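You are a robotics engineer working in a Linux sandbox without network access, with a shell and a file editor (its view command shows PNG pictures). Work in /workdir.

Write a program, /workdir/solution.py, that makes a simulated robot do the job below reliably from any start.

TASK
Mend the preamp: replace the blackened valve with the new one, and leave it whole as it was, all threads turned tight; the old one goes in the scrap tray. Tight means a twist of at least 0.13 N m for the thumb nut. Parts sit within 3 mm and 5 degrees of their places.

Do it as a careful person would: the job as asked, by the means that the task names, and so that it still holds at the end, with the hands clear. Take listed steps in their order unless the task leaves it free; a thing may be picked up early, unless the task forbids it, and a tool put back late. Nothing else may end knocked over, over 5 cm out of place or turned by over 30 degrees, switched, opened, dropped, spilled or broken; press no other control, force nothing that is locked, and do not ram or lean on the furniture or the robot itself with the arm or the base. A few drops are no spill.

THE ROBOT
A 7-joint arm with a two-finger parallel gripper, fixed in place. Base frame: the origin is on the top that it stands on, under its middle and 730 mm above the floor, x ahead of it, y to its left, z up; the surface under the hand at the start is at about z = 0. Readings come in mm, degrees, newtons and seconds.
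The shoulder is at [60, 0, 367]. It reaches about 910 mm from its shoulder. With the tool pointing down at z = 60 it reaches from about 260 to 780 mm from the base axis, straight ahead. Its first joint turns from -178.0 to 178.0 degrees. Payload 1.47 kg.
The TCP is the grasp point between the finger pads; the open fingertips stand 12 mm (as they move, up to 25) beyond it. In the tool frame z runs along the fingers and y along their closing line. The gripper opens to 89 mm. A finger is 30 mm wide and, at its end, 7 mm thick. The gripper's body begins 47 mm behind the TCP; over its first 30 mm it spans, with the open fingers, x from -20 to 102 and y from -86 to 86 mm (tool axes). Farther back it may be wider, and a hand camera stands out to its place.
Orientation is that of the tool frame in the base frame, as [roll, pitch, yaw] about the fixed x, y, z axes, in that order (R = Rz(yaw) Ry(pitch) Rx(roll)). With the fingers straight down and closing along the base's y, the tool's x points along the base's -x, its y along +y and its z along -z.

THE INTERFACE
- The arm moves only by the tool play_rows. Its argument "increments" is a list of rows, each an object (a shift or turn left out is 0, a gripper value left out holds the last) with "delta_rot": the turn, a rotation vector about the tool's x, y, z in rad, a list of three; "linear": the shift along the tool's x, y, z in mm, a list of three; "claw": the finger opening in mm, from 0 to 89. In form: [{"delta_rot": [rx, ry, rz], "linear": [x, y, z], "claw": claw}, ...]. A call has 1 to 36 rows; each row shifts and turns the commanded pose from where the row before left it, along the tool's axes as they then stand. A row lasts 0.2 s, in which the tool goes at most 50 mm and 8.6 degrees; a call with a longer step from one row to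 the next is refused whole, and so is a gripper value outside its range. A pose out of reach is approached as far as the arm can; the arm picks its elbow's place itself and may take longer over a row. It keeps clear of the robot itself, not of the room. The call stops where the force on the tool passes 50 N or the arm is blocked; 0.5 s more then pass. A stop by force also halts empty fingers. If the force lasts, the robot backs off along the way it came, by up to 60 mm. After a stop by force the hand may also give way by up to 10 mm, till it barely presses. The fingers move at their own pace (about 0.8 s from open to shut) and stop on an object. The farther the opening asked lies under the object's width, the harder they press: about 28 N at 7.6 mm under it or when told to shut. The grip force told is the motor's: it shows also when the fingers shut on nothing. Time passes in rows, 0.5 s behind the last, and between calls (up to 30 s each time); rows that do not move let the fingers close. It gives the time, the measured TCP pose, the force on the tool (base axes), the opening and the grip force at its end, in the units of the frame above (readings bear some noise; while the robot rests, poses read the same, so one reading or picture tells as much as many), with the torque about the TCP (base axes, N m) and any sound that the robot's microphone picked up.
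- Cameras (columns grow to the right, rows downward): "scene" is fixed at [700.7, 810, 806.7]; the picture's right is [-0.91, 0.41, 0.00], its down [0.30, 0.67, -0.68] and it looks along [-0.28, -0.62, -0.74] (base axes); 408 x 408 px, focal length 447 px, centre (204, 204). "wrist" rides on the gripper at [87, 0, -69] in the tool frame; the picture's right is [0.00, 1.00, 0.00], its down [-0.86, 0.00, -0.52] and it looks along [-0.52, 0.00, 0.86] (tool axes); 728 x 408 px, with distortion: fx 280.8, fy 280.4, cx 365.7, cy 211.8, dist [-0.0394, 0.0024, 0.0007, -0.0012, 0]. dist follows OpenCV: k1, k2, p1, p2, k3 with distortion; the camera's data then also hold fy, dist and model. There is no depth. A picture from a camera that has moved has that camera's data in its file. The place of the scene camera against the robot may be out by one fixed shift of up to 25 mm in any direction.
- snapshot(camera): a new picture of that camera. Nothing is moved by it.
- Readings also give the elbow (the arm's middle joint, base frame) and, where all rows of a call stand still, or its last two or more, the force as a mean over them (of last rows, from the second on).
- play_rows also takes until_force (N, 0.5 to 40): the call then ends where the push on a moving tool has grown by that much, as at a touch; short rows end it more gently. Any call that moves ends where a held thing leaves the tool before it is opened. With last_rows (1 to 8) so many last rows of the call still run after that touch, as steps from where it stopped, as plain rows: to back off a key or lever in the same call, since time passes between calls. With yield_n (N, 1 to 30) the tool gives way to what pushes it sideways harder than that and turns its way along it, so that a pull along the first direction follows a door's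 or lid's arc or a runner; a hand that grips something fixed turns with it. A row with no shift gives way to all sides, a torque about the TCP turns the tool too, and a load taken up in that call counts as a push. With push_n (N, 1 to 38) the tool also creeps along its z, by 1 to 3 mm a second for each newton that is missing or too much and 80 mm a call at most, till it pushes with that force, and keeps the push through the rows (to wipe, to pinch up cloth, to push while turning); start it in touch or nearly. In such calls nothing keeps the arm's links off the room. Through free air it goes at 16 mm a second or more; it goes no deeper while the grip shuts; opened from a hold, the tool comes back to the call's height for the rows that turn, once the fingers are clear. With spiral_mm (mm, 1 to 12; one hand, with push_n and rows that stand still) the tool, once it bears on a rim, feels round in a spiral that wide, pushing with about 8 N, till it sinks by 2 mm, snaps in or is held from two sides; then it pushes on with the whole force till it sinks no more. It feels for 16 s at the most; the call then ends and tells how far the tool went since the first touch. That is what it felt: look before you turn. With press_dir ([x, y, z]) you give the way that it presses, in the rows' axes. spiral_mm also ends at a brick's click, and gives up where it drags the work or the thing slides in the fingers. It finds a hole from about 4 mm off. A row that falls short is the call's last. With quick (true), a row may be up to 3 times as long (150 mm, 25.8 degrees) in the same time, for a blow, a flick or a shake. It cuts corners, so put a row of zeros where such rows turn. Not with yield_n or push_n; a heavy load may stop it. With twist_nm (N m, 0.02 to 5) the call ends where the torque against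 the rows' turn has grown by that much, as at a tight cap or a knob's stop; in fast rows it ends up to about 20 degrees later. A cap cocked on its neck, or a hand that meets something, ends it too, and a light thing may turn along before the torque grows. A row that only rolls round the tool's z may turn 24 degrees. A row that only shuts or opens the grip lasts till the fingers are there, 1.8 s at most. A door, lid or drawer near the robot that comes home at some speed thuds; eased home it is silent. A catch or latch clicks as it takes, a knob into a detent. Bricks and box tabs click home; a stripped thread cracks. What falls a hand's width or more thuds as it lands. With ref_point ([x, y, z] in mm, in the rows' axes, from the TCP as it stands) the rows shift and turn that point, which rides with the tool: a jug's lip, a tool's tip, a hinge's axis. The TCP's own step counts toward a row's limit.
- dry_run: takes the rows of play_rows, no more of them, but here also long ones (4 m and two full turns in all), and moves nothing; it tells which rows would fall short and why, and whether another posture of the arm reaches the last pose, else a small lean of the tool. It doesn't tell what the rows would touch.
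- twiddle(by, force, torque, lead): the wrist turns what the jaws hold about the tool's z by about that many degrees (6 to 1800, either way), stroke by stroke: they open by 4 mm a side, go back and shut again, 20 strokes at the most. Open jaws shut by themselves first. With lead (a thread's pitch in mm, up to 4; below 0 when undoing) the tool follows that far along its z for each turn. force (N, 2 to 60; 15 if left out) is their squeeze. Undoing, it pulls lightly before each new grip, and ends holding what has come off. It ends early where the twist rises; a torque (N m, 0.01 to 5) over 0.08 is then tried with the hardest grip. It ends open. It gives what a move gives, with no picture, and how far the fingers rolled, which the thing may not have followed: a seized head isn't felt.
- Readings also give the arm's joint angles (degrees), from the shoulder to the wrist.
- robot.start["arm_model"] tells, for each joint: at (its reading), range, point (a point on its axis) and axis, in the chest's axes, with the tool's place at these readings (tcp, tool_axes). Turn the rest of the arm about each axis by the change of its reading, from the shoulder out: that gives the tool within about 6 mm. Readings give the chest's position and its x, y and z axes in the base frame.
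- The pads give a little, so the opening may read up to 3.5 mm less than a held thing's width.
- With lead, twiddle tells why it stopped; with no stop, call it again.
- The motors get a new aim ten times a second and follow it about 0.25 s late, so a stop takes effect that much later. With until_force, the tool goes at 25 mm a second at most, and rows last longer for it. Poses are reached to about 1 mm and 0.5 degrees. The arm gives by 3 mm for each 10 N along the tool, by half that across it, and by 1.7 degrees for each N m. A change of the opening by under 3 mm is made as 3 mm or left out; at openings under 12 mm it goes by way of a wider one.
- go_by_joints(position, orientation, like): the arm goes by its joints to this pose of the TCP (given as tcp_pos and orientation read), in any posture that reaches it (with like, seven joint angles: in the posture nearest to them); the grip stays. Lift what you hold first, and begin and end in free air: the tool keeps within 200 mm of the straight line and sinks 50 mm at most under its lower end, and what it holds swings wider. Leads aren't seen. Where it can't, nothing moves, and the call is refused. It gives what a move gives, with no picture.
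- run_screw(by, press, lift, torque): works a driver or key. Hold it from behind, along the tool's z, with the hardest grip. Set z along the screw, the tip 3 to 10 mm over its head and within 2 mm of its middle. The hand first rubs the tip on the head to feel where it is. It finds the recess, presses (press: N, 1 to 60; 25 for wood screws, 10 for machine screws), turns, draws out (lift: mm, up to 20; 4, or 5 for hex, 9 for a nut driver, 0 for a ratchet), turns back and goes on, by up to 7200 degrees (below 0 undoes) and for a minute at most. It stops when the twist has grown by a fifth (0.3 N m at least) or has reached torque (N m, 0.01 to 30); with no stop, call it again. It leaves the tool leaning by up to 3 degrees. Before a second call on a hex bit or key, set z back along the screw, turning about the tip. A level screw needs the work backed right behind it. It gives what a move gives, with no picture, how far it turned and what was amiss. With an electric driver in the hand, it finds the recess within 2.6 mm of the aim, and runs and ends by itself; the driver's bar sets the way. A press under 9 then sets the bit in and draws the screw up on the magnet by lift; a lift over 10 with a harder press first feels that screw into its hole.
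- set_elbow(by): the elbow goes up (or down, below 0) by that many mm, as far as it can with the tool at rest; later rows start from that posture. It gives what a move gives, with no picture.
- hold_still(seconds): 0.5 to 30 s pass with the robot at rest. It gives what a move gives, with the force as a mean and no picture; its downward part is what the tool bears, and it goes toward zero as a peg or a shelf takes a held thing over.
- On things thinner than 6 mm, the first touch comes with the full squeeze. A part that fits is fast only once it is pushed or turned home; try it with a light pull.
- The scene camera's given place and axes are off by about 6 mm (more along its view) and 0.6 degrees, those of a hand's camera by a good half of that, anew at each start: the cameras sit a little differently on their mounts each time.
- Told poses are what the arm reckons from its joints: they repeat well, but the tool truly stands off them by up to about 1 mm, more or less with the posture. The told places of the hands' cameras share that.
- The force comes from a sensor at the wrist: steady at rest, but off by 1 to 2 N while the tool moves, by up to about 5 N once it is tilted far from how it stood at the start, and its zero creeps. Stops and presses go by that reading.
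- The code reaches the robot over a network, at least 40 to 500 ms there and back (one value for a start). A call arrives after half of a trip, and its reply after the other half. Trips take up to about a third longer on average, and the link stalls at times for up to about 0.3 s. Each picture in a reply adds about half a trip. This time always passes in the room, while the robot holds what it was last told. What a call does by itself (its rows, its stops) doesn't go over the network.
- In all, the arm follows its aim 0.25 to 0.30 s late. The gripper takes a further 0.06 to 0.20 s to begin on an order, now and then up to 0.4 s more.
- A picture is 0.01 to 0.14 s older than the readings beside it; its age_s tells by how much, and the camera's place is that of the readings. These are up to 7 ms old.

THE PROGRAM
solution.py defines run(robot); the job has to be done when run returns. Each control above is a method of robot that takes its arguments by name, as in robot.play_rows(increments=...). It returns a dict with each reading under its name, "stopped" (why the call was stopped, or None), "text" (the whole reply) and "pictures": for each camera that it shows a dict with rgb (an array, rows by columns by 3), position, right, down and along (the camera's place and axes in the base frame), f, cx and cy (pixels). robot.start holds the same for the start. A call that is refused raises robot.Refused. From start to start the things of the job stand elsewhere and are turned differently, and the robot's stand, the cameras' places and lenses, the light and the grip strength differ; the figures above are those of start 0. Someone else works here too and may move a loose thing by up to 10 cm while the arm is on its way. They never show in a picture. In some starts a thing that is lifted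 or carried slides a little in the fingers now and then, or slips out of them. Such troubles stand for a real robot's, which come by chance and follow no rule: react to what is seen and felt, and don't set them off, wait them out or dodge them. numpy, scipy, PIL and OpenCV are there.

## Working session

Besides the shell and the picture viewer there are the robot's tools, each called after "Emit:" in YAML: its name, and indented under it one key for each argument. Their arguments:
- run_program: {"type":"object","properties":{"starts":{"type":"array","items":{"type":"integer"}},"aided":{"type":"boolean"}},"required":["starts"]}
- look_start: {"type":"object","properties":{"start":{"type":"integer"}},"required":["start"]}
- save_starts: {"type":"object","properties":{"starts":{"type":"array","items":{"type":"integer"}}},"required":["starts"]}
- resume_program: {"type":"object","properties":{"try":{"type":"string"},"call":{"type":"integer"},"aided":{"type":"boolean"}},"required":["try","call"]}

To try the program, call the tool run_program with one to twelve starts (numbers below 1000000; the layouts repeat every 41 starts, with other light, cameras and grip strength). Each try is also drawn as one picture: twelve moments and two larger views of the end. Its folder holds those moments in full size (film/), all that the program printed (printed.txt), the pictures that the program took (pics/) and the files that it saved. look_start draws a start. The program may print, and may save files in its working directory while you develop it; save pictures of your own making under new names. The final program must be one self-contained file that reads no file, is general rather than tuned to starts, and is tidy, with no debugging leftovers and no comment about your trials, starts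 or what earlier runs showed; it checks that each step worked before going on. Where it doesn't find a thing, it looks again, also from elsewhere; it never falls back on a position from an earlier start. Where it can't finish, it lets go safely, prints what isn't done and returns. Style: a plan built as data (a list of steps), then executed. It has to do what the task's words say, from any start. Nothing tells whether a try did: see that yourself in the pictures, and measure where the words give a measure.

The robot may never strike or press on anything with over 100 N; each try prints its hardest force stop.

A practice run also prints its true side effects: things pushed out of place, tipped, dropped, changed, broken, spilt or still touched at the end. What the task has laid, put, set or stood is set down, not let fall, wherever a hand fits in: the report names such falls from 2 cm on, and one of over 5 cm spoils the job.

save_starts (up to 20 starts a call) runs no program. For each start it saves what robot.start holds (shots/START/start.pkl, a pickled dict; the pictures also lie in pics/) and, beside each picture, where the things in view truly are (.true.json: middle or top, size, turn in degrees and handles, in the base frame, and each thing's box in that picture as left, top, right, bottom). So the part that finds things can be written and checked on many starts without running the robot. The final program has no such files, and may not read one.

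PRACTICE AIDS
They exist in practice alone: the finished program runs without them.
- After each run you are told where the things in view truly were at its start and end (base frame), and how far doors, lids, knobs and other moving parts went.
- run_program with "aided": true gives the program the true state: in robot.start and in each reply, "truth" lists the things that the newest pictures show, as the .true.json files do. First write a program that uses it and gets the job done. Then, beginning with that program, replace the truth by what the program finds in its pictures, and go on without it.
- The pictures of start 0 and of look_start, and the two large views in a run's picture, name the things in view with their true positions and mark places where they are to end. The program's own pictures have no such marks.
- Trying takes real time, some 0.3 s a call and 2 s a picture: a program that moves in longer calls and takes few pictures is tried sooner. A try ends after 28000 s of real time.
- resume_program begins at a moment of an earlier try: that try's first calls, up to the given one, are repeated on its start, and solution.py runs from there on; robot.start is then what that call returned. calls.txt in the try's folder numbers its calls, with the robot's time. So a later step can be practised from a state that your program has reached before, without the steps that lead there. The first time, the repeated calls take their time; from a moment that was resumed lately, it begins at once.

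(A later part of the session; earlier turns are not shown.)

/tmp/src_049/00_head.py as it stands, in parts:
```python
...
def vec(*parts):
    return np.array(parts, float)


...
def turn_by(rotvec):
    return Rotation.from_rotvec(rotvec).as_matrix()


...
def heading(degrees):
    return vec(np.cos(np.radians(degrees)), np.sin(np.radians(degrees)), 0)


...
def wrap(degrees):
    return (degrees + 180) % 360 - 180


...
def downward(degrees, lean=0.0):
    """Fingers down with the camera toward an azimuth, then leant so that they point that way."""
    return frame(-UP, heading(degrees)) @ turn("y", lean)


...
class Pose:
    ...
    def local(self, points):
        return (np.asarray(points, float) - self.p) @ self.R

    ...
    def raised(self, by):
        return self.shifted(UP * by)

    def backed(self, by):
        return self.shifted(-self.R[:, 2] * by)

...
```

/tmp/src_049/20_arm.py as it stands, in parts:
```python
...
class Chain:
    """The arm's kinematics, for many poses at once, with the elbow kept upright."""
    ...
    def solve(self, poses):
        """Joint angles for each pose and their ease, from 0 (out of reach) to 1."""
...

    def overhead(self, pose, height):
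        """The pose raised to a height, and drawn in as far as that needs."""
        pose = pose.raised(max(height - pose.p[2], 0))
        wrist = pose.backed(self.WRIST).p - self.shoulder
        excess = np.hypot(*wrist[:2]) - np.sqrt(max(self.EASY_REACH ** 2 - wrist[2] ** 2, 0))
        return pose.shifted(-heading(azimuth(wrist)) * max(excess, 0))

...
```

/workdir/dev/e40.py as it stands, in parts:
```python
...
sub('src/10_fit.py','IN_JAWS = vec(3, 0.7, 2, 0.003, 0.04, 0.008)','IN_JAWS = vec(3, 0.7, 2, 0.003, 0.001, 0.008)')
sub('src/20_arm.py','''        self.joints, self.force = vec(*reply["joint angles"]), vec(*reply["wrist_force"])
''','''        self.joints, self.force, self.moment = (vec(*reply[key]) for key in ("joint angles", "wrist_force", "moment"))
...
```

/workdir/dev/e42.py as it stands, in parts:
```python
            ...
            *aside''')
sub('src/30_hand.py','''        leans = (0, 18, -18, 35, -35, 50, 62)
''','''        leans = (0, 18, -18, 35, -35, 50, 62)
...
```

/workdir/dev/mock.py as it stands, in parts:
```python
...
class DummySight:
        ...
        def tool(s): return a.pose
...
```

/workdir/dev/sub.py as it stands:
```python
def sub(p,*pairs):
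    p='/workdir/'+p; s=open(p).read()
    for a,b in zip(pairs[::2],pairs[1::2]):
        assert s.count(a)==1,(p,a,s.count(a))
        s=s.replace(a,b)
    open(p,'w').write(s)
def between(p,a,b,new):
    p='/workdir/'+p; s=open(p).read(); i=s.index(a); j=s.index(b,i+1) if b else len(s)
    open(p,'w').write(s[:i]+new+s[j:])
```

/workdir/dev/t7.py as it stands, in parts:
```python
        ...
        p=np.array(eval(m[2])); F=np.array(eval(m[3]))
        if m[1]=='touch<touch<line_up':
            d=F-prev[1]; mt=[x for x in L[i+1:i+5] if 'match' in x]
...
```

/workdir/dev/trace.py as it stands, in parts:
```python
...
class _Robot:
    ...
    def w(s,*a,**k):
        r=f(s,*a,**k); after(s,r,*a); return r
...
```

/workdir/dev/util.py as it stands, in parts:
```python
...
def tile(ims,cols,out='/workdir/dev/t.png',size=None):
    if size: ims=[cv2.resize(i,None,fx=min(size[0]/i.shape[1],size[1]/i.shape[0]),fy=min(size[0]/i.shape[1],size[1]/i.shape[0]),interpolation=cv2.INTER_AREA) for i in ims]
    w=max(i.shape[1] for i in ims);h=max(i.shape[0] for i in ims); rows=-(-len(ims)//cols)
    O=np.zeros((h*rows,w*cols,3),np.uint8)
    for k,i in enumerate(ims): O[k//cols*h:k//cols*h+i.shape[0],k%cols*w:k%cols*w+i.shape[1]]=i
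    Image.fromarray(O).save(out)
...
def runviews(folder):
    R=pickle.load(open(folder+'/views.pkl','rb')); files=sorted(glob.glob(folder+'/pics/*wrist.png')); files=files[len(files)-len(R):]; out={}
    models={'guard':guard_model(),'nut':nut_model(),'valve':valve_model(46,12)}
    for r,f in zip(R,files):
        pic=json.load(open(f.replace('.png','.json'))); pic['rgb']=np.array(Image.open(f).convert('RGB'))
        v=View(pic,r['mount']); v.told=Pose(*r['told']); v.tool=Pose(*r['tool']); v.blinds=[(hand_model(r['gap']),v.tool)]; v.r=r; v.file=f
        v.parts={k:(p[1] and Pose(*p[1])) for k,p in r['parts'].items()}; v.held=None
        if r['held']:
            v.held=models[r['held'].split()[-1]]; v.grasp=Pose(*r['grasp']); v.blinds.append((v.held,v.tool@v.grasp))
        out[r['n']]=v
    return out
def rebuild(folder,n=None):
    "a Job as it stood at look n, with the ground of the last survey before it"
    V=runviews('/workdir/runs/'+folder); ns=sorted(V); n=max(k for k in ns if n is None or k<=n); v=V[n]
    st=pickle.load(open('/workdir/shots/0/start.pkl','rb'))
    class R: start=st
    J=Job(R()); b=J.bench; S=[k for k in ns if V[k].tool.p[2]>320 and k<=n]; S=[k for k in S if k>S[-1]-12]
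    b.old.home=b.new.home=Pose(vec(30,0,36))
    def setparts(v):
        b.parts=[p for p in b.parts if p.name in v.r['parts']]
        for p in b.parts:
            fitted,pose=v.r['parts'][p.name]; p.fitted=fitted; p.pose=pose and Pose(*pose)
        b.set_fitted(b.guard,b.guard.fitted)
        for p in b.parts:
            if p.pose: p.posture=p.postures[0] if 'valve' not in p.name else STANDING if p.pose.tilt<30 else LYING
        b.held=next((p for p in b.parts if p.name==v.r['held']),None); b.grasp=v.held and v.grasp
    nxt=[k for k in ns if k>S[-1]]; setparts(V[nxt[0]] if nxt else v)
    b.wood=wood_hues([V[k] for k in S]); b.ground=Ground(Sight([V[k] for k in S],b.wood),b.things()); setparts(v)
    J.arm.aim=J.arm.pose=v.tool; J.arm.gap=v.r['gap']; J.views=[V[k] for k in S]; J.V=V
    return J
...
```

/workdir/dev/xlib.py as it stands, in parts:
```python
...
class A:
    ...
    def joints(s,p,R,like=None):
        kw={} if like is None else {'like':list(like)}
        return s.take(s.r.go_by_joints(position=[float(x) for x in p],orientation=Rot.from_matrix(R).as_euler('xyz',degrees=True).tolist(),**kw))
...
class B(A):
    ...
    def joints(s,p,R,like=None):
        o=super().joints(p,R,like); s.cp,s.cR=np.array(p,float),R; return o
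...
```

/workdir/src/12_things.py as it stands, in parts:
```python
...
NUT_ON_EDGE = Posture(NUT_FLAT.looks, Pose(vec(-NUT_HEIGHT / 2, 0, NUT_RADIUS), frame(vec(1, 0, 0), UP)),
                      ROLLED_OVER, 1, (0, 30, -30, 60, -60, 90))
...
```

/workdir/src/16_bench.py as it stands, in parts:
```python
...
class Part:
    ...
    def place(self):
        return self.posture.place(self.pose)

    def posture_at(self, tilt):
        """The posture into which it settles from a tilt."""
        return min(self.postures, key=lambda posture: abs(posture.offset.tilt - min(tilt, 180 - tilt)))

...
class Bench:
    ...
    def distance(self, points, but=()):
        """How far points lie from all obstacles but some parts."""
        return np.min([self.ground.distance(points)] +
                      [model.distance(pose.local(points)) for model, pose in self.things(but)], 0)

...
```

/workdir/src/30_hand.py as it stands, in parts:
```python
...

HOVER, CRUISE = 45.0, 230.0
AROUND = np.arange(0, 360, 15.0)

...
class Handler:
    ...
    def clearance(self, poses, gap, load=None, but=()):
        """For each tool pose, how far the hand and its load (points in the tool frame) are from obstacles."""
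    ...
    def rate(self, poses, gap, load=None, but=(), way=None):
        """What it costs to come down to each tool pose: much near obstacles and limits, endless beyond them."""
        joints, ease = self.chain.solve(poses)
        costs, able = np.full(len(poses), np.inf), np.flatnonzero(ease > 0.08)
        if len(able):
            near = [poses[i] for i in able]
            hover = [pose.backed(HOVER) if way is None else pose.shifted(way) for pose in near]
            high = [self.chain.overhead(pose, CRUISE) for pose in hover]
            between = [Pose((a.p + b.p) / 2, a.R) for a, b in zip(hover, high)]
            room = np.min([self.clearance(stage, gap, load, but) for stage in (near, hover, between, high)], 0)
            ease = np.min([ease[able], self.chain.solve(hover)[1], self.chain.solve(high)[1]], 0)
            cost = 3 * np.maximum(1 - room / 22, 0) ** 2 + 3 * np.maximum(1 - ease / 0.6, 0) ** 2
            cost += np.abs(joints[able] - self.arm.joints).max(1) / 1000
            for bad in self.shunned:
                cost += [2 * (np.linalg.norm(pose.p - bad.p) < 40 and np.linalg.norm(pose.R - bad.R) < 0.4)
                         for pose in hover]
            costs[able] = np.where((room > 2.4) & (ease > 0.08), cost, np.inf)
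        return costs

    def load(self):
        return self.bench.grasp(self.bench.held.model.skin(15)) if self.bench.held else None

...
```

Emit:
run_program:
  starts: [152,153,154,155,156,182]

```text
start 152: the program ran to its end; ended at 1880 s after 1137 calls; force stops 0; side effects: none; picture: runs/052_start152/film.png
truly, at the start (base frame, mm): valve preamp middle [557.0, 337.0, 58.0], turned -125.0 degrees; valve guard middle [543.0, 347.0, 100.0], turned -125.0 degrees; valve middle [560.0, 372.0, 61.0], turned -125.0 degrees; valve middle [760.0, 306.0, 15.0], turned -169.0 degrees; thumb nut middle [590.0, 415.0, 112.0], turned -125.0 degrees; thumb nut middle [496.0, 280.0, 112.0], turned -125.0 degrees; blackened valve middle [525.0, 323.0, 61.0], turned -125.0 degrees; scrap tray top [601.0, 142.0, 4.0], turned -135.0 degrees; modular synth case middle [351.0, 2.0, 22.0], turned -135.0 degrees; noise module middle [530.0, 68.0, 26.0], turned -138.0 degrees; scrap tray middle [601.0, 142.0, 13.0], turned -135.0 degrees
truly, at the end (base frame, mm): valve preamp middle [557.0, 337.0, 58.0], turned -125.0 degrees; valve guard middle [543.0, 348.0, 100.0], turned -125.0 degrees; valve middle [560.0, 372.0, 61.0], turned -125.0 degrees; valve middle [526.0, 323.0, 61.0], turned -125.0 degrees; thumb nut middle [589.0, 415.0, 112.0], turned -87.0 degrees; thumb nut middle [496.0, 280.0, 112.0], turned -109.0 degrees; blackened valve middle [609.0, 134.0, 19.0], turned 35.0 degrees; scrap tray top [601.0, 142.0, 4.0], turned -135.0 degrees; scrap tray middle [601.0, 142.0, 13.0], turned -135.0 degrees; noise module middle [530.0, 68.0, 26.0], turned -138.0 degrees; valve block middle [821.0, 402.0, 10.0], turned -135.0 degrees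; preamp leaflet middle [836.0, 101.0, 133.0], turned -134.0 degrees
Trying to screw on the right thumb nut: the right thumb nut slipped out of the jaws.
Trying to screw on the right thumb nut: the jaws missed the right thumb nut.
Trying to screw on the right thumb nut: the right thumb nut slipped out of the jaws.
Trying to screw on the right thumb nut: the right thumb nut slipped out of the jaws.
The preamp is mended.

start 153: the program ran to its end; ended at 492 s after 236 calls; force stops 0; side effects: none; picture: runs/052_start153/film.png
truly, at the start (base frame, mm): valve preamp middle [421.0, 170.0, 58.0], turned -155.0 degrees; valve guard middle [413.0, 187.0, 100.0], turned -155.0 degrees; valve middle [440.0, 199.0, 61.0], turned -155.0 degrees; valve middle [845.0, 188.0, 15.0], turned 92.0 degrees; thumb nut middle [487.0, 221.0, 112.0], turned -155.0 degrees; thumb nut middle [339.0, 152.0, 112.0], turned -155.0 degrees; blackened valve middle [386.0, 174.0, 61.0], turned -155.0 degrees; scrap tray top [635.0, 128.0, 4.0], turned 121.0 degrees; scrap tray middle [635.0, 128.0, 13.0], turned 121.0 degrees; valve block middle [716.0, 225.0, 10.0], turned -135.0 degrees; noise module middle [424.0, -109.0, 26.0], turned -138.0 degrees
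truly, at the end (base frame, mm): valve preamp middle [420.0, 171.0, 58.0], turned -155.0 degrees; valve guard middle [413.0, 187.0, 100.0], turned -155.0 degrees; valve middle [440.0, 200.0, 61.0], turned -155.0 degrees; valve middle [845.0, 188.0, 15.0], turned 92.0 degrees; thumb nut middle [595.0, 252.0, 7.0], turned 40.0 degrees; thumb nut middle [367.0, 221.0, 10.0], turned -46.0 degrees; blackened valve middle [386.0, 174.0, 61.0], turned -155.0 degrees; scrap tray top [635.0, 128.0, 4.0], turned 121.0 degrees; noise module middle [424.0, -109.0, 26.0], turned -138.0 degrees; scrap tray middle [635.0, 128.0, 13.0], turned 121.0 degrees
Trying to flip: the right thumb nut slipped out of the jaws.
Trying to flip: the right thumb nut lay out of reach.
Trying to flip: the right thumb nut lay out of reach.
Trying to flip: the right thumb nut lay out of reach.
Trying to flip: the right thumb nut lay out of reach.
Trying to flip: the right thumb nut lay out of reach.
Not done: flip; take off the guard; tell which valve is blackened; pull the blackened valve; lay the blackened valve in the scrap tray; wedge; fit the new valve; put the guard back; screw on the left thumb nut; screw on the right thumb nut; slide the preamp back; look the work over.

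start 154: the program ran to its end; ended at 1716 s after 968 calls; force stops 0; side effects: none; picture: runs/052_start154/film.png
truly, at the start (base frame, mm): valve preamp middle [600.0, -137.0, 58.0], turned 163.0 degrees; valve guard middle [605.0, -120.0, 100.0], turned 163.0 degrees; valve middle [634.0, -128.0, 61.0], turned 163.0 degrees; valve middle [600.0, -300.0, 15.0], turned -92.0 degrees; thumb nut middle [683.0, -143.0, 112.0], turned 163.0 degrees; thumb nut middle [526.0, -96.0, 112.0], turned 163.0 degrees; blackened valve middle [576.0, -111.0, 61.0], turned 163.0 degrees; scrap tray top [375.0, -325.0, 4.0], turned 180.0 degrees; noise module middle [273.0, -327.0, 26.0], turned 177.0 degrees; modular synth case middle [100.0, -247.0, 22.0], turned 180.0 degrees; scrap tray middle [375.0, -325.0, 13.0], turned 180.0 degrees; modular synth leaflet middle [40.0, -534.0, 133.0], turned 180.0 degrees
truly, at the end (base frame, mm): valve preamp middle [600.0, -137.0, 58.0], turned 163.0 degrees; valve guard middle [606.0, -120.0, 100.0], turned 163.0 degrees; valve middle [634.0, -128.0, 61.0], turned 163.0 degrees; valve middle [577.0, -111.0, 62.0], turned 163.0 degrees; thumb nut middle [683.0, -143.0, 112.0], turned 30.0 degrees; thumb nut middle [526.0, -96.0, 112.0], turned -138.0 degrees; blackened valve middle [375.0, -332.0, 19.0], turned -154.0 degrees; scrap tray top [375.0, -325.0, 4.0], turned 180.0 degrees; valve block middle [715.0, -297.0, 10.0], turned 180.0 degrees; scrap tray middle [375.0, -325.0, 13.0], turned 180.0 degrees
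Trying to fit the new valve: the new valve lay out of reach.
Trying to screw on the right thumb nut: the right thumb nut isn't where it was.
Trying to screw on the right thumb nut: the right thumb nut took no thread that way up.
The preamp is mended.

start 155: the program ran to its end; ended at 1931 s after 964 calls; force stops 0; side effects: none; picture: runs/052_start155/film.png
truly, at the start (base frame, mm): valve preamp middle [580.0, 415.0, 58.0], turned -98.0 degrees; valve guard middle [562.0, 417.0, 100.0], turned -98.0 degrees; valve middle [566.0, 447.0, 61.0], turned -98.0 degrees; valve middle [680.0, 229.0, 15.0], turned -74.0 degrees; thumb nut middle [573.0, 499.0, 112.0], turned -98.0 degrees; thumb nut middle [551.0, 336.0, 112.0], turned -98.0 degrees; blackened valve middle [558.0, 388.0, 61.0], turned -98.0 degrees; scrap tray top [543.0, 163.0, 4.0], turned -2.0 degrees
truly, at the end (base frame, mm): valve preamp middle [573.0, 414.0, 58.0], turned -98.0 degrees; valve guard middle [556.0, 416.0, 100.0], turned -99.0 degrees; valve middle [560.0, 446.0, 61.0], turned -98.0 degrees; valve middle [551.0, 387.0, 61.0], turned -98.0 degrees; thumb nut middle [567.0, 497.0, 112.0], turned -90.0 degrees; thumb nut middle [544.0, 335.0, 112.0], turned -178.0 degrees; blackened valve middle [551.0, 166.0, 19.0], turned 175.0 degrees; scrap tray top [544.0, 161.0, 4.0], turned -1.0 degrees; valve block middle [786.0, 367.0, 10.0], turned -135.0 degrees; scrap tray middle [544.0, 161.0, 13.0], turned -1.0 degrees
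Trying to screw on the right thumb nut: the right thumb nut slipped out of the jaws.
Trying to screw on the right thumb nut: the right thumb nut lay out of reach.
Trying to screw on the right thumb nut: the right thumb nut took no thread that way up.
The preamp is mended.

start 156: the program ran to its end; ended at 1607 s after 951 calls; force stops 0; side effects: none; picture: runs/052_start156/film.png
truly, at the start (base frame, mm): valve preamp middle [652.0, 194.0, 58.0], turned 176.0 degrees; valve guard middle [653.0, 212.0, 100.0], turned 176.0 degrees; valve middle [683.0, 210.0, 61.0], turned 176.0 degrees; valve middle [688.0, 384.0, 15.0], turned 26.0 degrees; thumb nut middle [735.0, 207.0, 112.0], turned 176.0 degrees; thumb nut middle [572.0, 218.0, 112.0], turned 176.0 degrees; blackened valve middle [623.0, 214.0, 61.0], turned 176.0 degrees; scrap tray top [566.0, 36.0, 4.0], turned -135.0 degrees; noise module middle [495.0, -38.0, 26.0], turned -138.0 degrees; scrap tray middle [566.0, 36.0, 13.0], turned -135.0 degrees; preamp leaflet middle [794.0, -18.0, 133.0], turned -133.0 degrees; modular synth case middle [316.0, -104.0, 22.0], turned -135.0 degrees; modular synth leaflet middle [477.0, -349.0, 133.0], turned -135.0 degrees
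truly, at the end (base frame, mm): valve preamp middle [652.0, 194.0, 58.0], turned 176.0 degrees; valve guard middle [654.0, 212.0, 100.0], turned 176.0 degrees; valve middle [683.0, 210.0, 61.0], turned 176.0 degrees; valve middle [624.0, 214.0, 61.0], turned 176.0 degrees; thumb nut middle [735.0, 207.0, 112.0], turned -62.0 degrees; thumb nut middle [572.0, 218.0, 112.0], turned -31.0 degrees; blackened valve middle [566.0, 39.0, 19.0], turned 51.0 degrees; scrap tray top [566.0, 36.0, 4.0], turned -135.0 degrees; preamp leaflet middle [794.0, -18.0, 133.0], turned -133.0 degrees; valve block middle [786.0, 296.0, 10.0], turned -135.0 degrees; scrap tray middle [566.0, 36.0, 13.0], turned -135.0 degrees; noise module middle [495.0, -38.0, 26.0], turned -138.0 degrees
Trying to screw on the right thumb nut: the right thumb nut doesn't lie as it did.
Trying to screw on the right thumb nut: the right thumb nut doesn't lie as it did.
Trying to screw on the right thumb nut: the right thumb nut took no thread that way up.
The preamp is mended.

start 182: the program ran to its end; ended at 1468 s after 860 calls; force stops 0; side effects: none; picture: runs/052_start182/film.png
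truly, at the start (base frame, mm): valve preamp middle [513.0, 396.0, 58.0], turned -88.0 degrees; valve guard middle [495.0, 395.0, 100.0], turned -88.0 degrees; valve middle [494.0, 425.0, 61.0], turned -88.0 degrees; valve middle [854.0, 259.0, 15.0], turned -153.0 degrees; thumb nut middle [492.0, 477.0, 112.0], turned -88.0 degrees; thumb nut middle [497.0, 313.0, 112.0], turned -88.0 degrees; blackened valve middle [496.0, 365.0, 61.0], turned -88.0 degrees; scrap tray top [720.0, 212.0, 4.0], turned -39.0 degrees
truly, at the end (base frame, mm): valve preamp middle [513.0, 396.0, 58.0], turned -88.0 degrees; valve guard middle [495.0, 395.0, 100.0], turned -88.0 degrees; valve middle [494.0, 425.0, 61.0], turned -88.0 degrees; valve middle [496.0, 365.0, 61.0], turned -88.0 degrees; thumb nut middle [492.0, 477.0, 112.0], turned 174.0 degrees; thumb nut middle [497.0, 313.0, 112.0], turned -159.0 degrees; blackened valve middle [706.0, 215.0, 18.0], turned -33.0 degrees; scrap tray top [720.0, 212.0, 4.0], turned -39.0 degrees; scrap tray middle [720.0, 212.0, 13.0], turned -39.0 degrees
Trying to flip: the right thumb nut isn't where it was.
Trying to fit the new valve: the new valve lay out of reach.
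Trying to screw on the right thumb nut: the right thumb nut doesn't come to rest where it should.
The preamp is mended.
```

```bash
cd /workdir && f() { grep -v "look$\|swing<view\|seen preamp\|seen scrap\|seen guard\|seen left\|seen new\|search\|fit 214\| 398 \| 90 match\| 100 match\| 214 \| 5[0-9][0-9] match\|get_clear\|survey<" runs/052_start$1/trace.txt | grep -B$2 "FAILED" | sed 's/ Mz [-0-9.]*//; s/{.until_force.: [0-9.]*} //; s/touch<touch</t</; s/ az / /' | cut -c1-125; }; echo 152; f 152 7; echo 156; f 156 5; echo 154; f 154 5 | tail -14; echo 182; f 182 5
```

```text
152
#297 508.70 grip<shut_on<close_on  [667.5, 216.4, 29.8] 46.20 q7 -149 F [-0.9, 0.7, 0.3] gap 27.20  
   hold [18.77 -0.   48.39] [-179.91   40.42    0.13]
#298 509.70 pick_up<fetch<stand_up  [667.4, 216.0, 40.0] 46.30 q7 -148 F [-0.4, 0.4, 0.0] gap 27.20  
#299 510.70 pick_up<fetch<stand_up  [643.2, 191.6, 58.2] 46.20 q7 -150 F [-0.4, 0.9, 0.0] gap 27.20  
   grasp [18.48  0.4  48.44] [-179.91   40.42    0.11] vs home
#302 514.20 travel<set_on_bench<put_aside  [642.8, 191.1, 180.4] 46.20 q7 -133 F [-0.7, 0.4, -0.5] gap 27.20  
#303 REFUSED it found no way there; nothing moved {'position': [636.0, 203.0, 180.0], 'like': [20.0, 27.0, 0.0, 115.0, 88.0, 
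   FAILED the robot refused: it found no way there; nothing moved
--
#583 971.00 grip<shut_on<close_on  [496.2, 280.7, 133.0] -124.50 q7 157 F [-0.4, 0.0, 0.1] gap 19.80  
#584 973.20 touch<lift_out<fit_nut [495.8, 280.7, 147.1] -124.50 q7 157 F [-0.7, -0.2, -0.5] gap 19.80  
   hold [ 0.18  0.   27.17] [-180.      0.1     0.25]
#585 974.00 lift_out<fit_nut  [495.0, 280.2, 172.3] -124.50 q7 157 F [-0.6, 0.1, -0.7] gap 19.80  
#586 975.30 travel<set_on_bench<put_aside  [495.8, 281.0, 179.9] -124.50 q7 157 F [-0.4, 0.0, -0.3] gap 19.80  
#587 977.30 swing<travel<set_on_bench  [396.6, 359.8, 179.9] -89.80 q7 137 F [-0.6, -0.1, -0.3] gap 19.80  
#588 980.40 t<travel [396.6, 359.3, 116.4] -89.80 q7 137 F [-0.4, 0.1, 0.0] gap 0.00 STOP stopped in row 13: the held thing l
   FAILED the right thumb nut slipped out of the jaws
--
#717 1190.80 t<travel [382.8, 353.2, 72.5] -59.80 q7 107 F [-0.6, 0.1, 0.1] gap 34.90  
   best(1) 58 match 0.82 moved [-0.44  0.72 -0.17] [0. 0. 0.]
   best(15) 58 match 0.82 moved [-1.44 -1.27 -0.17] [0. 0. 0.]
   seen right thumb nut True [377.73 360.78  -0.17] -59.78 
#720 1193.00 come_down<close_on<pick_up  [381.8, 353.7, 60.5] -59.80 q7 108 F [-0.3, 0.3, -0.1] gap 34.90  
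#721 1195.40 t<come_down [382.1, 353.9, 27.5] -59.80 q7 107 F [-0.5, 0.1, -0.6] gap 34.90  
#722 1196.60 grip<shut_on<close_on  [382.1, 353.9, 27.5] -59.80 q7 107 F [-0.4, 0.3, -0.6] gap 0.00  
   FAILED the jaws missed the right thumb nut
--
   seen right thumb nut True [396.52 359.57  -0.23] 29.92 
#853 1411.90 come_down<close_on<pick_up  [403.5, 363.9, 60.7] 29.80 q7 18 F [-0.1, 0.7, 0.0] gap 34.60  
#854 1414.30 t<come_down [403.6, 363.2, 27.5] 29.80 q7 18 F [-0.3, 0.5, -0.4] gap 34.60  
#855 1415.50 grip<shut_on<close_on  [403.6, 363.1, 27.5] 29.80 q7 18 F [-0.1, 0.5, -0.4] gap 19.20  
   hold [-7.94 -0.   27.71] [-180.     -0.1    -0.12]
#856 1416.70 pick_up<turn_over<fit_nut  [403.7, 362.9, 37.6] 29.80 q7 18 F [-0.4, 0.4, -0.9] gap 19.20  
#857 1418.00 pick_up<turn_over<fit_nut  [403.5, 363.4, 72.6] 29.80 q7 18 F [-0.5, 0.7, -0.8] gap 0.00 STOP stopped in row 1: 
   FAILED the arm was stopped on its way: stopped in row 1: the held thing left the tool; the commanded pose is now the measu
   FAILED the right thumb nut slipped out of the jaws
--
   hold [-8.74  0.   27.61] [179.95  -0.09  29.94]
#1000 1643.10 pick_up<turn_over<fit_nut  [385.6, 400.4, 38.0] 30.10 q7 22 F [-0.5, 0.3, -1.0] gap 19.50  
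#1001 1643.90 pick_up<turn_over<fit_nut  [384.6, 400.0, 72.5] 30.10 q7 22 F [-0.7, 0.4, -0.9] gap 19.20  
#1002 1646.00 travel<set_on_bench<turn_over  [384.6, 400.5, 179.8] 30.10 q7 22 F [-0.8, -0.1, -1.0] gap 19.20  
#1003 1647.90 swing<swing<travel  [414.6, 447.8, 132.4] 34.80 q7 14 F [-0.6, 0.3, -1.0] gap 19.20  
#1004 1649.80 swing<swing<travel  [403.4, 403.4, 179.9] 44.60 q7 1 F [-0.8, 0.5, -0.9] gap 19.20  
#1005 1654.20 t<travel [404.0, 404.0, 85.4] 44.50 q7 2 F [-0.5, 0.7, -0.4] gap 0.00 STOP stopped in row 20: the held thing le
   FAILED the right thumb nut slipped out of the jaws
156
#229 396.30 lift_out<pull_old_valve  [624.4, 213.6, 137.6] 155.90 q7 -135 F [0.1, 0.0, -0.3] gap 27.60  
== lay the blackened valve in the scrap tray 16
#230 397.50 travel<inspect<scrap_old_valve  [623.9, 213.9, 178.8] 155.90 q7 -135 F [-0.2, -0.1, -0.8] gap 27.60  
#231 399.60 swing<travel<inspect  [566.1, 28.8, 222.5] 155.90 q7 -153 F [0.0, 0.1, -0.4] gap 27.60  
#234 REFUSED it found no way there; nothing moved {'position': [551.0, 48.0, 180.0], 'like': [19.0, 15.0, 0.0, 134.0, -86.0, 
   FAILED the robot refused: it found no way there; nothing moved
--
#628 1066.00 swing<swing<travel  [456.2, 229.1, 179.9] -90.20 q7 120 F [-0.4, -0.5, 0.1] gap 35.10  
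#629 1071.10 t<travel [456.9, 229.3, 72.1] -90.20 q7 120 F [-0.4, -0.5, 0.0] gap 35.10  
   best(1) 58 match 0.35 moved [-0.55  0.02  0.02] [-2.55 -0.02  0.  ]
   best(15) 58 match 0.76 moved [ 0.44 -1.82  0.01] [ 0. -0. -0.]
   seen right thumb nut True [447.06 242.28   0.01] 89.94 
   FAILED the right thumb nut doesn't lie as it did
--
#649 1103.60 t<travel [446.7, 240.3, 72.4] 59.70 q7 -27 F [-0.7, -0.4, 0.2] gap 34.80  
   best(1) 58 match 0.45 moved [ 0.67 -0.26  0.09] [0. 0. 0.]
   best(15) 58 match 0.58 moved [-1.71 -8.25  0.03] [-0.  0.  0.]
   best(25) 58 match 0.98 moved [ 0.39 -7.88 -0.39] [ 1.04 -0.49 -0.  ]
   seen right thumb nut True [446.75 233.94   9.06] 90.56 
   FAILED the right thumb nut doesn't lie as it did
--
#843 1430.90 t<set_down [443.6, 282.0, 34.5] -60.20 q7 155 F [-1.6, -2.9, -4.1] gap 19.50  
#844 1432.90 t<set_down [443.4, 282.0, 25.1] -60.10 q7 155 F [-2.3, -3.0, -3.3] gap 19.50 STOP stopped in row 7: the force on
#845 1433.80 release<set_down<set_on_bench  [443.4, 282.0, 25.1] -60.20 q7 155 F [-1.9, -2.9, -3.5] gap 19.50  
#846 1434.80 grip<release<set_down  [443.4, 281.9, 25.1] -60.10 q7 155 F [-1.8, -3.1, -3.7] gap 34.80  
#847 1436.00 release<set_down<set_on_bench  [422.8, 316.7, 46.0] -60.20 q7 154 F [-1.8, -3.1, -3.9] gap 34.80  
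   FAILED the right thumb nut took no thread that way up
154
--
#674 1193.50 travel<approach<pick_up  [477.6, 48.1, 180.4] -119.90 q7 155 F [-0.3, -2.5, -0.3] gap 34.80  
#675 1195.70 swing<travel<approach  [453.5, -7.3, 180.6] -120.30 q7 119 F [-0.5, -0.6, -0.4] gap 34.80  
#676 1200.80 t<travel [453.5, -7.2, 72.9] -120.20 q7 119 F [-0.6, -1.3, -0.4] gap 34.80  
   best(1) 58 match 0.00 moved [0. 0. 0.] [0. 0. 0.]
   seen right thumb nut False
   FAILED the right thumb nut isn't where it was
--
#861 1533.20 t<set_down [489.6, 30.5, 34.5] -104.90 q7 158 F [-0.2, -2.4, -0.3] gap 19.60  
#862 1535.40 t<set_down [488.8, 30.1, 24.6] -104.80 q7 158 F [-0.8, -1.8, 0.6] gap 19.60 STOP stopped in row 8: the force on 
#863 1536.30 release<set_down<set_on_bench  [488.8, 30.1, 24.6] -104.80 q7 158 F [-0.6, -1.8, 0.4] gap 19.60  
#864 1537.60 grip<release<set_down  [488.8, 30.0, 24.6] -104.80 q7 158 F [-0.5, -2.0, -0.1] gap 34.80  
#865 1538.90 release<set_down<set_on_bench  [499.6, 68.7, 44.4] -104.80 q7 157 F [-0.4, -2.1, 0.1] gap 34.80  
   FAILED the right thumb nut took no thread that way up
182
#172 292.00 t<travel [466.2, 219.3, 72.2] 120.30 q7 -92 F [0.2, -0.3, 0.5] gap 35.20  
   best(1) 58 match 0.24 moved [ 1.08 -1.38  0.06] [-2.42 -0.06 -0.  ]
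   best(15) 58 match 0.35 moved [ 4.11  4.39 -0.02] [-0. -0. -0.]
   best(90) 58 match 0.55 moved [-3.26 -0.53  0.02] [83.46 -0.12 -0.11]
   seen right thumb nut False
   FAILED the right thumb nut isn't where it was
--
#373 648.70 t<come_down [425.7, 433.9, 24.5] -177.90 q7 -104 F [0.3, -0.7, 0.0] gap 88.80  
#374 650.50 grip<draw_clear<seize  [425.8, 433.7, 24.4] -177.90 q7 -104 F [0.3, -0.5, 0.4] gap 74.00  
#375 655.70 touch<draw_clear<seize [380.2, 432.3, 24.8] -177.80 q7 -100 F [0.0, 0.2, 0.2] gap 74.00  
#376 657.00 grip<draw_clear<seize  [380.4, 432.2, 24.7] -177.90 q7 -100 F [0.1, 0.1, 0.2] gap 88.80  
#377 658.10 draw_clear<seize<fetch  [368.3, 431.0, 67.5] -177.80 q7 -100 F [0.4, -0.2, 0.1] gap 88.80  
   FAILED the new valve lay out of reach
--
#424 742.80 pick_up<fetch<stand_up  [377.8, 435.1, 38.7] -44.10 q7 146 F [-1.2, -0.1, -1.1] gap 27.20  
#425 743.90 pick_up<fetch<stand_up  [351.4, 460.5, 54.4] -44.20 q7 144 F [-1.1, 0.1, -1.1] gap 27.20  
   grasp [17.72 -0.09 49.12] [-179.94   37.29   -0.06] vs home
#428 747.50 travel<set_on_bench<put_aside  [351.3, 460.8, 180.4] -44.10 q7 138 F [-1.5, -0.1, -0.8] gap 27.20  
#429 REFUSED it found no way there; nothing moved {'position': [382.0, 440.0, 180.0], 'like': [66.0, 29.0, 0.0, 107.0, -45.0,
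   FAILED the robot refused: it found no way there; nothing moved
--
#740 1263.40 swing<swing<travel  [597.2, 193.8, 130.6] 22.70 q7 0 F [-0.9, -0.8, 0.0] gap 20.00  
#741 1265.30 swing<swing<travel  [546.6, 191.6, 180.0] 30.30 q7 -2 F [-0.7, -0.3, -0.4] gap 20.00  
#742 1270.30 t<travel [546.9, 191.8, 70.5] 30.30 q7 -5 F [-0.5, -0.5, 0.4] gap 20.00  
#745 1274.00 t<set_down [547.7, 191.3, 39.9] 30.30 q7 -6 F [-0.8, -0.5, 0.2] gap 20.00 STOP stopped in row 8: the arm was blo
#746 1274.90 set_down<set_on_bench<turn_over  [546.8, 191.3, 69.6] 30.20 q7 -5 F [-0.8, -0.7, 0.0] gap 20.00  hardest press o
   FAILED the right thumb nut doesn't come to rest where it should
```

```bash
cd /workdir && grep "^#74[56] " runs/052_start182/trace.txt | cut -c100-420; grep -l "hardest press" runs/04[5-9]*/trace.txt runs/05*/trace.txt; grep -h "hardest press" runs/04[5-9]*/trace.txt runs/05*/trace.txt | sed 's/.*gap//' | cut -c1-200 | head; grep -A22 "^#722 " runs/052_start152/trace.txt | grep "seen right\|^#7[34].*look" | head -3; cat > dev/q24.py <<'EOF'
from util import *
ims=[]
for f,ns in (('052_start152',(719,)),('052_start156',(631,)),('052_start182',(174,744))):
    V=runviews('/workdir/runs/'+f)
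    for n in ns: ims.append(np.clip(V[n].rgb*1.3,0,255).astype(np.uint8))
tile(ims,2,size=(600,340))
EOF
cd dev; python q24.py
```

```text
0.5, 0.2] Mz -0.01 gap 20.00 STOP stopped in row 8: the arm was blocked (forearm on something outside); the commanded pose is now the measured o hardest press of base, trunk or arm so far: 50 N | stops so far: 1
0] Mz 0.00 gap 20.00  hardest press of base, trunk or arm so far: 50 N | stops so far: 1
runs/052_start182/trace.txt
 20.00 STOP stopped in row 8: the arm was blocked (forearm on something outside); the commanded pose is now the measured o hardest press of base, trunk or arm so far: 50 N | stops so far: 1
 20.00  hardest press of base, trunk or arm so far: 50 N | stops so far: 1
 20.00  hardest press of base, trunk or arm so far: 50 N | stops so far: 1
 20.00  hardest press of base, trunk or arm so far: 50 N | stops so far: 1
 20.00  hardest press of base, trunk or arm so far: 50 N | stops so far: 1
 20.00  hardest press of base, trunk or arm so far: 50 N | stops so far: 1
 20.00  hardest press of base, trunk or arm so far: 50 N | stops so far: 1
 20.00  hardest press of base, trunk or arm so far: 50 N | stops so far: 1
 20.00  hardest press of base, trunk or arm so far: 50 N | stops so far: 1
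 20.00  hardest press of base, trunk or arm so far: 50 N | stops so far: 1
#731 look
#734 look
#737 look
```

View /workdir/dev/t.png

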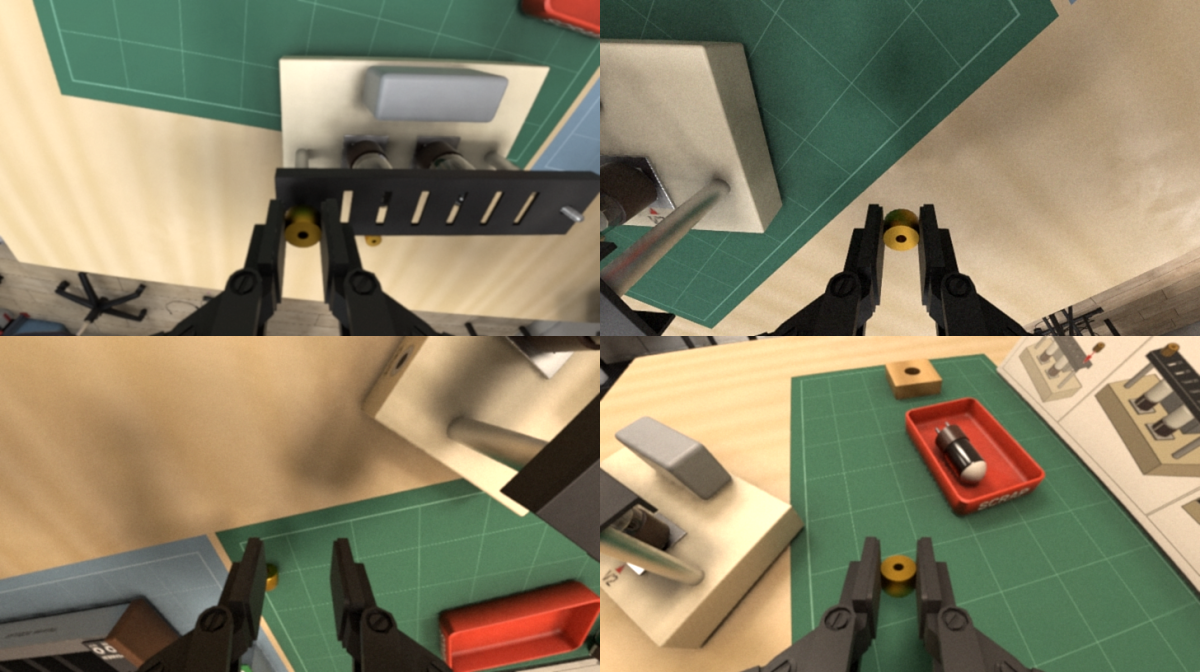

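```bash
cd /workdir && ls runs/052_start152/pics | sed -n '1,4p'; ls runs/052_start152/pics | wc -l; python3 - <<'EOF'
import glob,json,numpy as np,collections
S=collections.defaultdict(list)
for f in glob.glob('shots/*/pics/*.true.json')+glob.glob('shots/*/*.true.json'):
    d=json.load(open(f)); d=d if isinstance(d,list) else d.get('things',d)
    for t in d:
        if 'size' in t: S[t['name']].append((tuple(t['size']),t.get('foot_top_z')))
for k,v in S.items(): print(k,len(v),v[0], max(x[1][1] for x in v if x[1]) if any(x[1] for x in v) else '')
for f in glob.glob('shots/18/pics/*scene.true.json'):
    for t in json.load(open(f)): print(t['name'],t.get('centre'),t.get('yaw'))
EOF
grep "^#74[0-5] " runs/052_start182/trace.txt | cut -c1-90; sed -n 743,746p runs/052_start182/calls.txt; python3 -c "
import pickle;s=pickle.load(open('shots/18/start.pkl','rb'));m=s['arm_model'];print(m['point'],m['axis'],m['at'],m['tcp'])"; ls shots/18/pics
```

```text
000_scene.json
000_scene.png
000_wrist.json
000_wrist.png
204
valve preamp 82 ((196.0, 110.0, 115.0), [0.0, 115.0]) 115.0
valve guard 82 ((192.0, 44.0, 10.0), [95.0, 106.0]) 106.0
valve 164 ((30.0, 30.0, 74.0), [24.0, 98.0]) 98.0
thumb nut 164 ((20.0, 19.0, 13.0), [105.0, 118.0]) 118.0
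blackened valve 82 ((30.0, 30.0, 74.0), [24.0, 98.0]) 98.0
scrap tray 140 ((84.0, 129.0), None) 25.0
noise module 54 ((40.0, 128.0, 52.0), [0.0, 52.0]) 52.0
preamp leaflet 38 ((420.0, 193.0, 265.0), [0.0, 265.0]) 265.0
modular synth leaflet 22 ((420.0, 193.0, 265.0), [0.0, 265.0]) 265.0
modular synth case 42 ((238.0, 138.0, 44.0), [0.0, 44.0]) 44.0
valve block 14 ((64.0, 64.0, 20.0), [0.0, 20.0]) 20.0
screw block 4 ((108.0, 36.0, 16.0), [0.0, 16.0]) 16.0
#740 1263.40 swing<swing<travel  [597.2, 193.8, 130.6] az 22.70 q7 0 F [-0.9, -0.8, 0.0] M
#741 1265.30 swing<swing<travel  [546.6, 191.6, 180.0] az 30.30 q7 -2 F [-0.7, -0.3, -0.4]
#742 1270.30 touch<touch<travel {'until_force': 10} [546.9, 191.8, 70.5] az 30.30 q7 -5 F 
#744 look
#745 1274.00 touch<touch<set_down {'until_force': 5} [547.7, 191.3, 39.9] az 30.30 q7 -6 F
743 1271.5 s snapshot
744 1274.0 s play_rows
745 1274.9 s play_rows
746 1277.5 s play_rows
[[60.0, 0.0, 0.0], [60.0, 0.0, 0.0], [70.9, 225.1, 187.3], [118.4, 209.5, 203.2], [406.2, 8.6, 214.5], [406.2, 8.6, 214.5], [460.9, -44.1, 117.5]] [[0.0, 0.0, 1.0], [0.9988, -0.0482, 0.0], [0.0371, 0.7683, 0.639], [0.4235, 0.5671, -0.7064], [0.7142, -0.6888, -0.1248], [0.6942, 0.7198, 0.0001], [0.0001, 0.0, -1.0]] [-92.76, -50.28, 66.69, 125.62, 45.4, 82.83, 135.91] [460.9, -44.1, -32.3]
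000_scene.json
000_scene.png
000_scene.true.json
000_wrist.json
000_wrist.png
000_wrist.true.jsonTraceback (most recent call last):
  File "<stdin>", line 9, in <module>
TypeError: string indices must be integers, not 'str'
```

```bash
cd /workdir && sed -i "s|files=files\[len(files)-len(R):\]|files=files[1:]|" dev/util.py && python3 - <<'EOF'
import sys; sys.path.insert(0,'dev')
from sub import sub
sub('src/20_arm.py','''    def overhead(self, pose, height):
''','''    def wrists(self, poses, joints):
        """Where the wrist bends, beside the tool's axis, at some poses with their joint angles."""
        spins = turn_by(self.axes[6] @ self.tool.R * np.radians(self.at[6] - joints[:, 6:]))
        return np.array([pose(point) for pose, point in zip(poses, spins @ self.tool.local(self.points[5]))])

    def overhead(self, pose, height):
''')
EOF
cat > dev/q25.py <<'EOF'
from util import *
import re
st=pickle.load(open('/workdir/shots/0/start.pkl','rb')); C=Chain(st); out=[]
for f in sorted(glob.glob('/workdir/runs/04[5-9]*/views.pkl')+glob.glob('/workdir/runs/05*/views.pkl')):
    R=pickle.load(open(f,'rb')); T={}
    for l in open(f.replace('views.pkl','trace.txt')):
        m=re.match(r'#(\d+) [\d.]+ (\S+) .*?\[([-\d.]+), ([-\d.]+), ([-\d.]+)\] az',l)
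        if m: T[int(m[1])]=(vec(*map(float,m.groups()[2:])),m[2])
    for r in R:
        P=Pose(*r['tool'])
        if P.tilt<140 and P.p[2]<150:
            c=[T[k] for k in range(r['n']+1,r['n']+4) if k in T]
            if not c: continue
            p,name=min(c,key=lambda e:e[0][2]); P=Pose(p,P.R); q,e=C.solve([P]); w=C.wrists([P],q)[0]
            out.append((round(w[2]),f.split('/')[-2],name[-25:],np.round(w[:2]).tolist(),round(180-P.tilt),np.round(q[0]).astype(int).tolist()))
out.sort(); print(len(out)); [print(*o) for o in out[:22]]
d=json.load(open('/workdir/shots/18/pics/000_scene.true.json')); print([(t['name'],t.get('centre'),t.get('yaw')) for t in d['things'] if 'mod' in t['name']])
EOF
cd dev && python q25.py
```

```text
197
65 052_start152 touch<touch<set_down [244.0, 223.0] 64 [50, 70, 0, 123, 5, -77, 2]
67 052_start182 touch<touch<set_down [280.0, 122.0] 64 [29, 70, 0, 129, 13, -83, 5]
69 052_start152 touch<touch<set_down [241.0, 223.0] 64 [51, 70, 0, 124, 6, -78, 1]
74 046_start111 touch<touch<set_down [245.0, 206.0] 62 [48, 69, 0, 126, 3, -77, 1]
74 046_start113 touch<touch<set_down [454.0, 1.0] 62 [0, 71, 0, 105, 0, -58, 0]
74 046_start114 touch<touch<set_down [245.0, 224.0] 62 [50, 69, 0, 124, 5, -75, 1]
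80 052_start182 touch<touch<set_down [324.0, 69.0] 64 [15, 68, 0, 128, -14, -79, -4]
108 048_start125 touch<touch<come_down [452.0, 95.0] 55 [14, 66, 0, 108, -18, -49, 2]
108 048_start136 touch<touch<come_down [374.0, -18.0] 55 [-3, 62, 0, 126, -3, -63, 0]
126 049_start139 grip<shut_on<close_on [255.0, 138.0] 51 [35, 59, 0, 140, 5, -70, 2]
173 048_start127 touch<touch<come_down [595.0, 302.0] 50 [29, 90, 0, 37, 68, 10, -75]
175 047_start116 touch<touch<come_down [599.0, 293.0] 62 [29, 89, 0, 39, -89, 41, 105]
177 052_start182 touch<touch<come_down [653.0, 171.0] 51 [16, 91, 0, 34, -67, 13, 90]
180 051_start149 touch<touch<set_down [405.0, 489.0] 64 [55, 81, 0, 53, -65, 79, 133]
185 051_start149 touch<touch<set_down [404.0, 491.0] 64 [55, 80, 0, 53, -64, 79, 133]
188 051_start150 touch<touch<set_down [572.0, 289.0] 64 [29, 76, 0, 60, 51, 90, -144]
191 051_start150 touch<touch<set_down [574.0, 287.0] 64 [29, 76, 0, 61, 51, 90, -144]
192 045_start110 grip<shut_on<close_on [607.0, 299.0] 51 [29, 91, 0, 31, -66, 34, 104]
192 051_start151 touch<touch<come_down [621.0, 265.0] 51 [25, 89, 0, 36, -70, 30, 105]
195 052_start156 touch<touch<set_down [322.0, 433.0] 64 [59, 61, 0, 92, -53, 79, 156]
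196 052_start182 touch<touch<set_down [528.0, -24.0] 64 [-3, 56, 0, 103, 77, 67, -157]
197 052_start154 touch<touch<set_down [513.0, 221.0] 64 [26, 60, 0, 93, -43, 83, 160]
[('noise module', [530.0, -3.0, 26.0], -138.0), ('modular synth case', [351.0, -68.0, 22.0], -135.0), ('modular synth leaflet', [512.0, -314.0, 133.0], -135.0)]
```

```bash
cd /workdir && python3 - <<'EOF'
import sys; sys.path.insert(0,'dev')
from sub import sub
sub('src/30_hand.py',
"""            room = np.min([self.clearance(stage, gap, load, but) for stage in (near, hover, between, high)], 0)
""","""            wrists = self.chain.wrists(near, joints[able])
            room = np.min([self.clearance(stage, gap, load, but) for stage in (near, hover, between, high)] +
                          [self.bench.distance(wrists) - WRIST_RADIUS, wrists[:, 2] - WRIST_RADIUS], 0)
""",
"HOVER, CRUISE = 45.0, 230.0\n","HOVER, CRUISE, WRIST_RADIUS = 45.0, 230.0, 50.0\n")
EOF
cat > dev/q26.py <<'EOF'
from util import *
J=rebuild('052_start153'); b=J.bench; part=b.nuts[1]; part.posture=part.posture_at(part.pose.tilt)
print(part.posture is NUT_ON_EDGE, b.preamp.pose.local(part.place.p), wrap(part.place.yaw-b.preamp.pose.yaw), b.guard.fitted)
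keys=list(product((0,6,-6,12,-12),AROUND,(0,8,-8,15,-15)))
grips=[Pose(vec(0,0,9)+a*heading(an),downward(an,l)).backed(19).raised(abs(l)/4) for a,an,l in keys]
poses=[part.place@g for g in grips]
for sp in (9,16):
    room=J.clearance(poses,19+sp,but=[part]); rate=J.rate(poses,19+sp,but=[part])
    for j in np.argsort(-room)[:6]: print(sp,keys[j],round(room[j],1),round(rate[j],1))
EOF
cd dev && python q26.py
```

```text
True [ 30.78 -48.14  -0.61] -162.28362821041787 True
9 (12, np.float64(75.0), -8) 6.5 1.6
9 (12, np.float64(75.0), -15) 6.2 1.6
9 (-12, np.float64(255.0), 15) 5.1 2.0
9 (12, np.float64(60.0), -15) 2.8 2.4
9 (-12, np.float64(240.0), 15) 2.8 2.6
9 (12, np.float64(90.0), -15) 1.0 inf
16 (12, np.float64(75.0), -8) 6.4 1.6
16 (12, np.float64(75.0), -15) 6.1 1.6
16 (-12, np.float64(255.0), 15) 5.1 2.0
16 (12, np.float64(60.0), -15) 2.1 inf
16 (-12, np.float64(240.0), 15) 2.1 inf
16 (6, np.float64(75.0), -8) 0.4 inf
```

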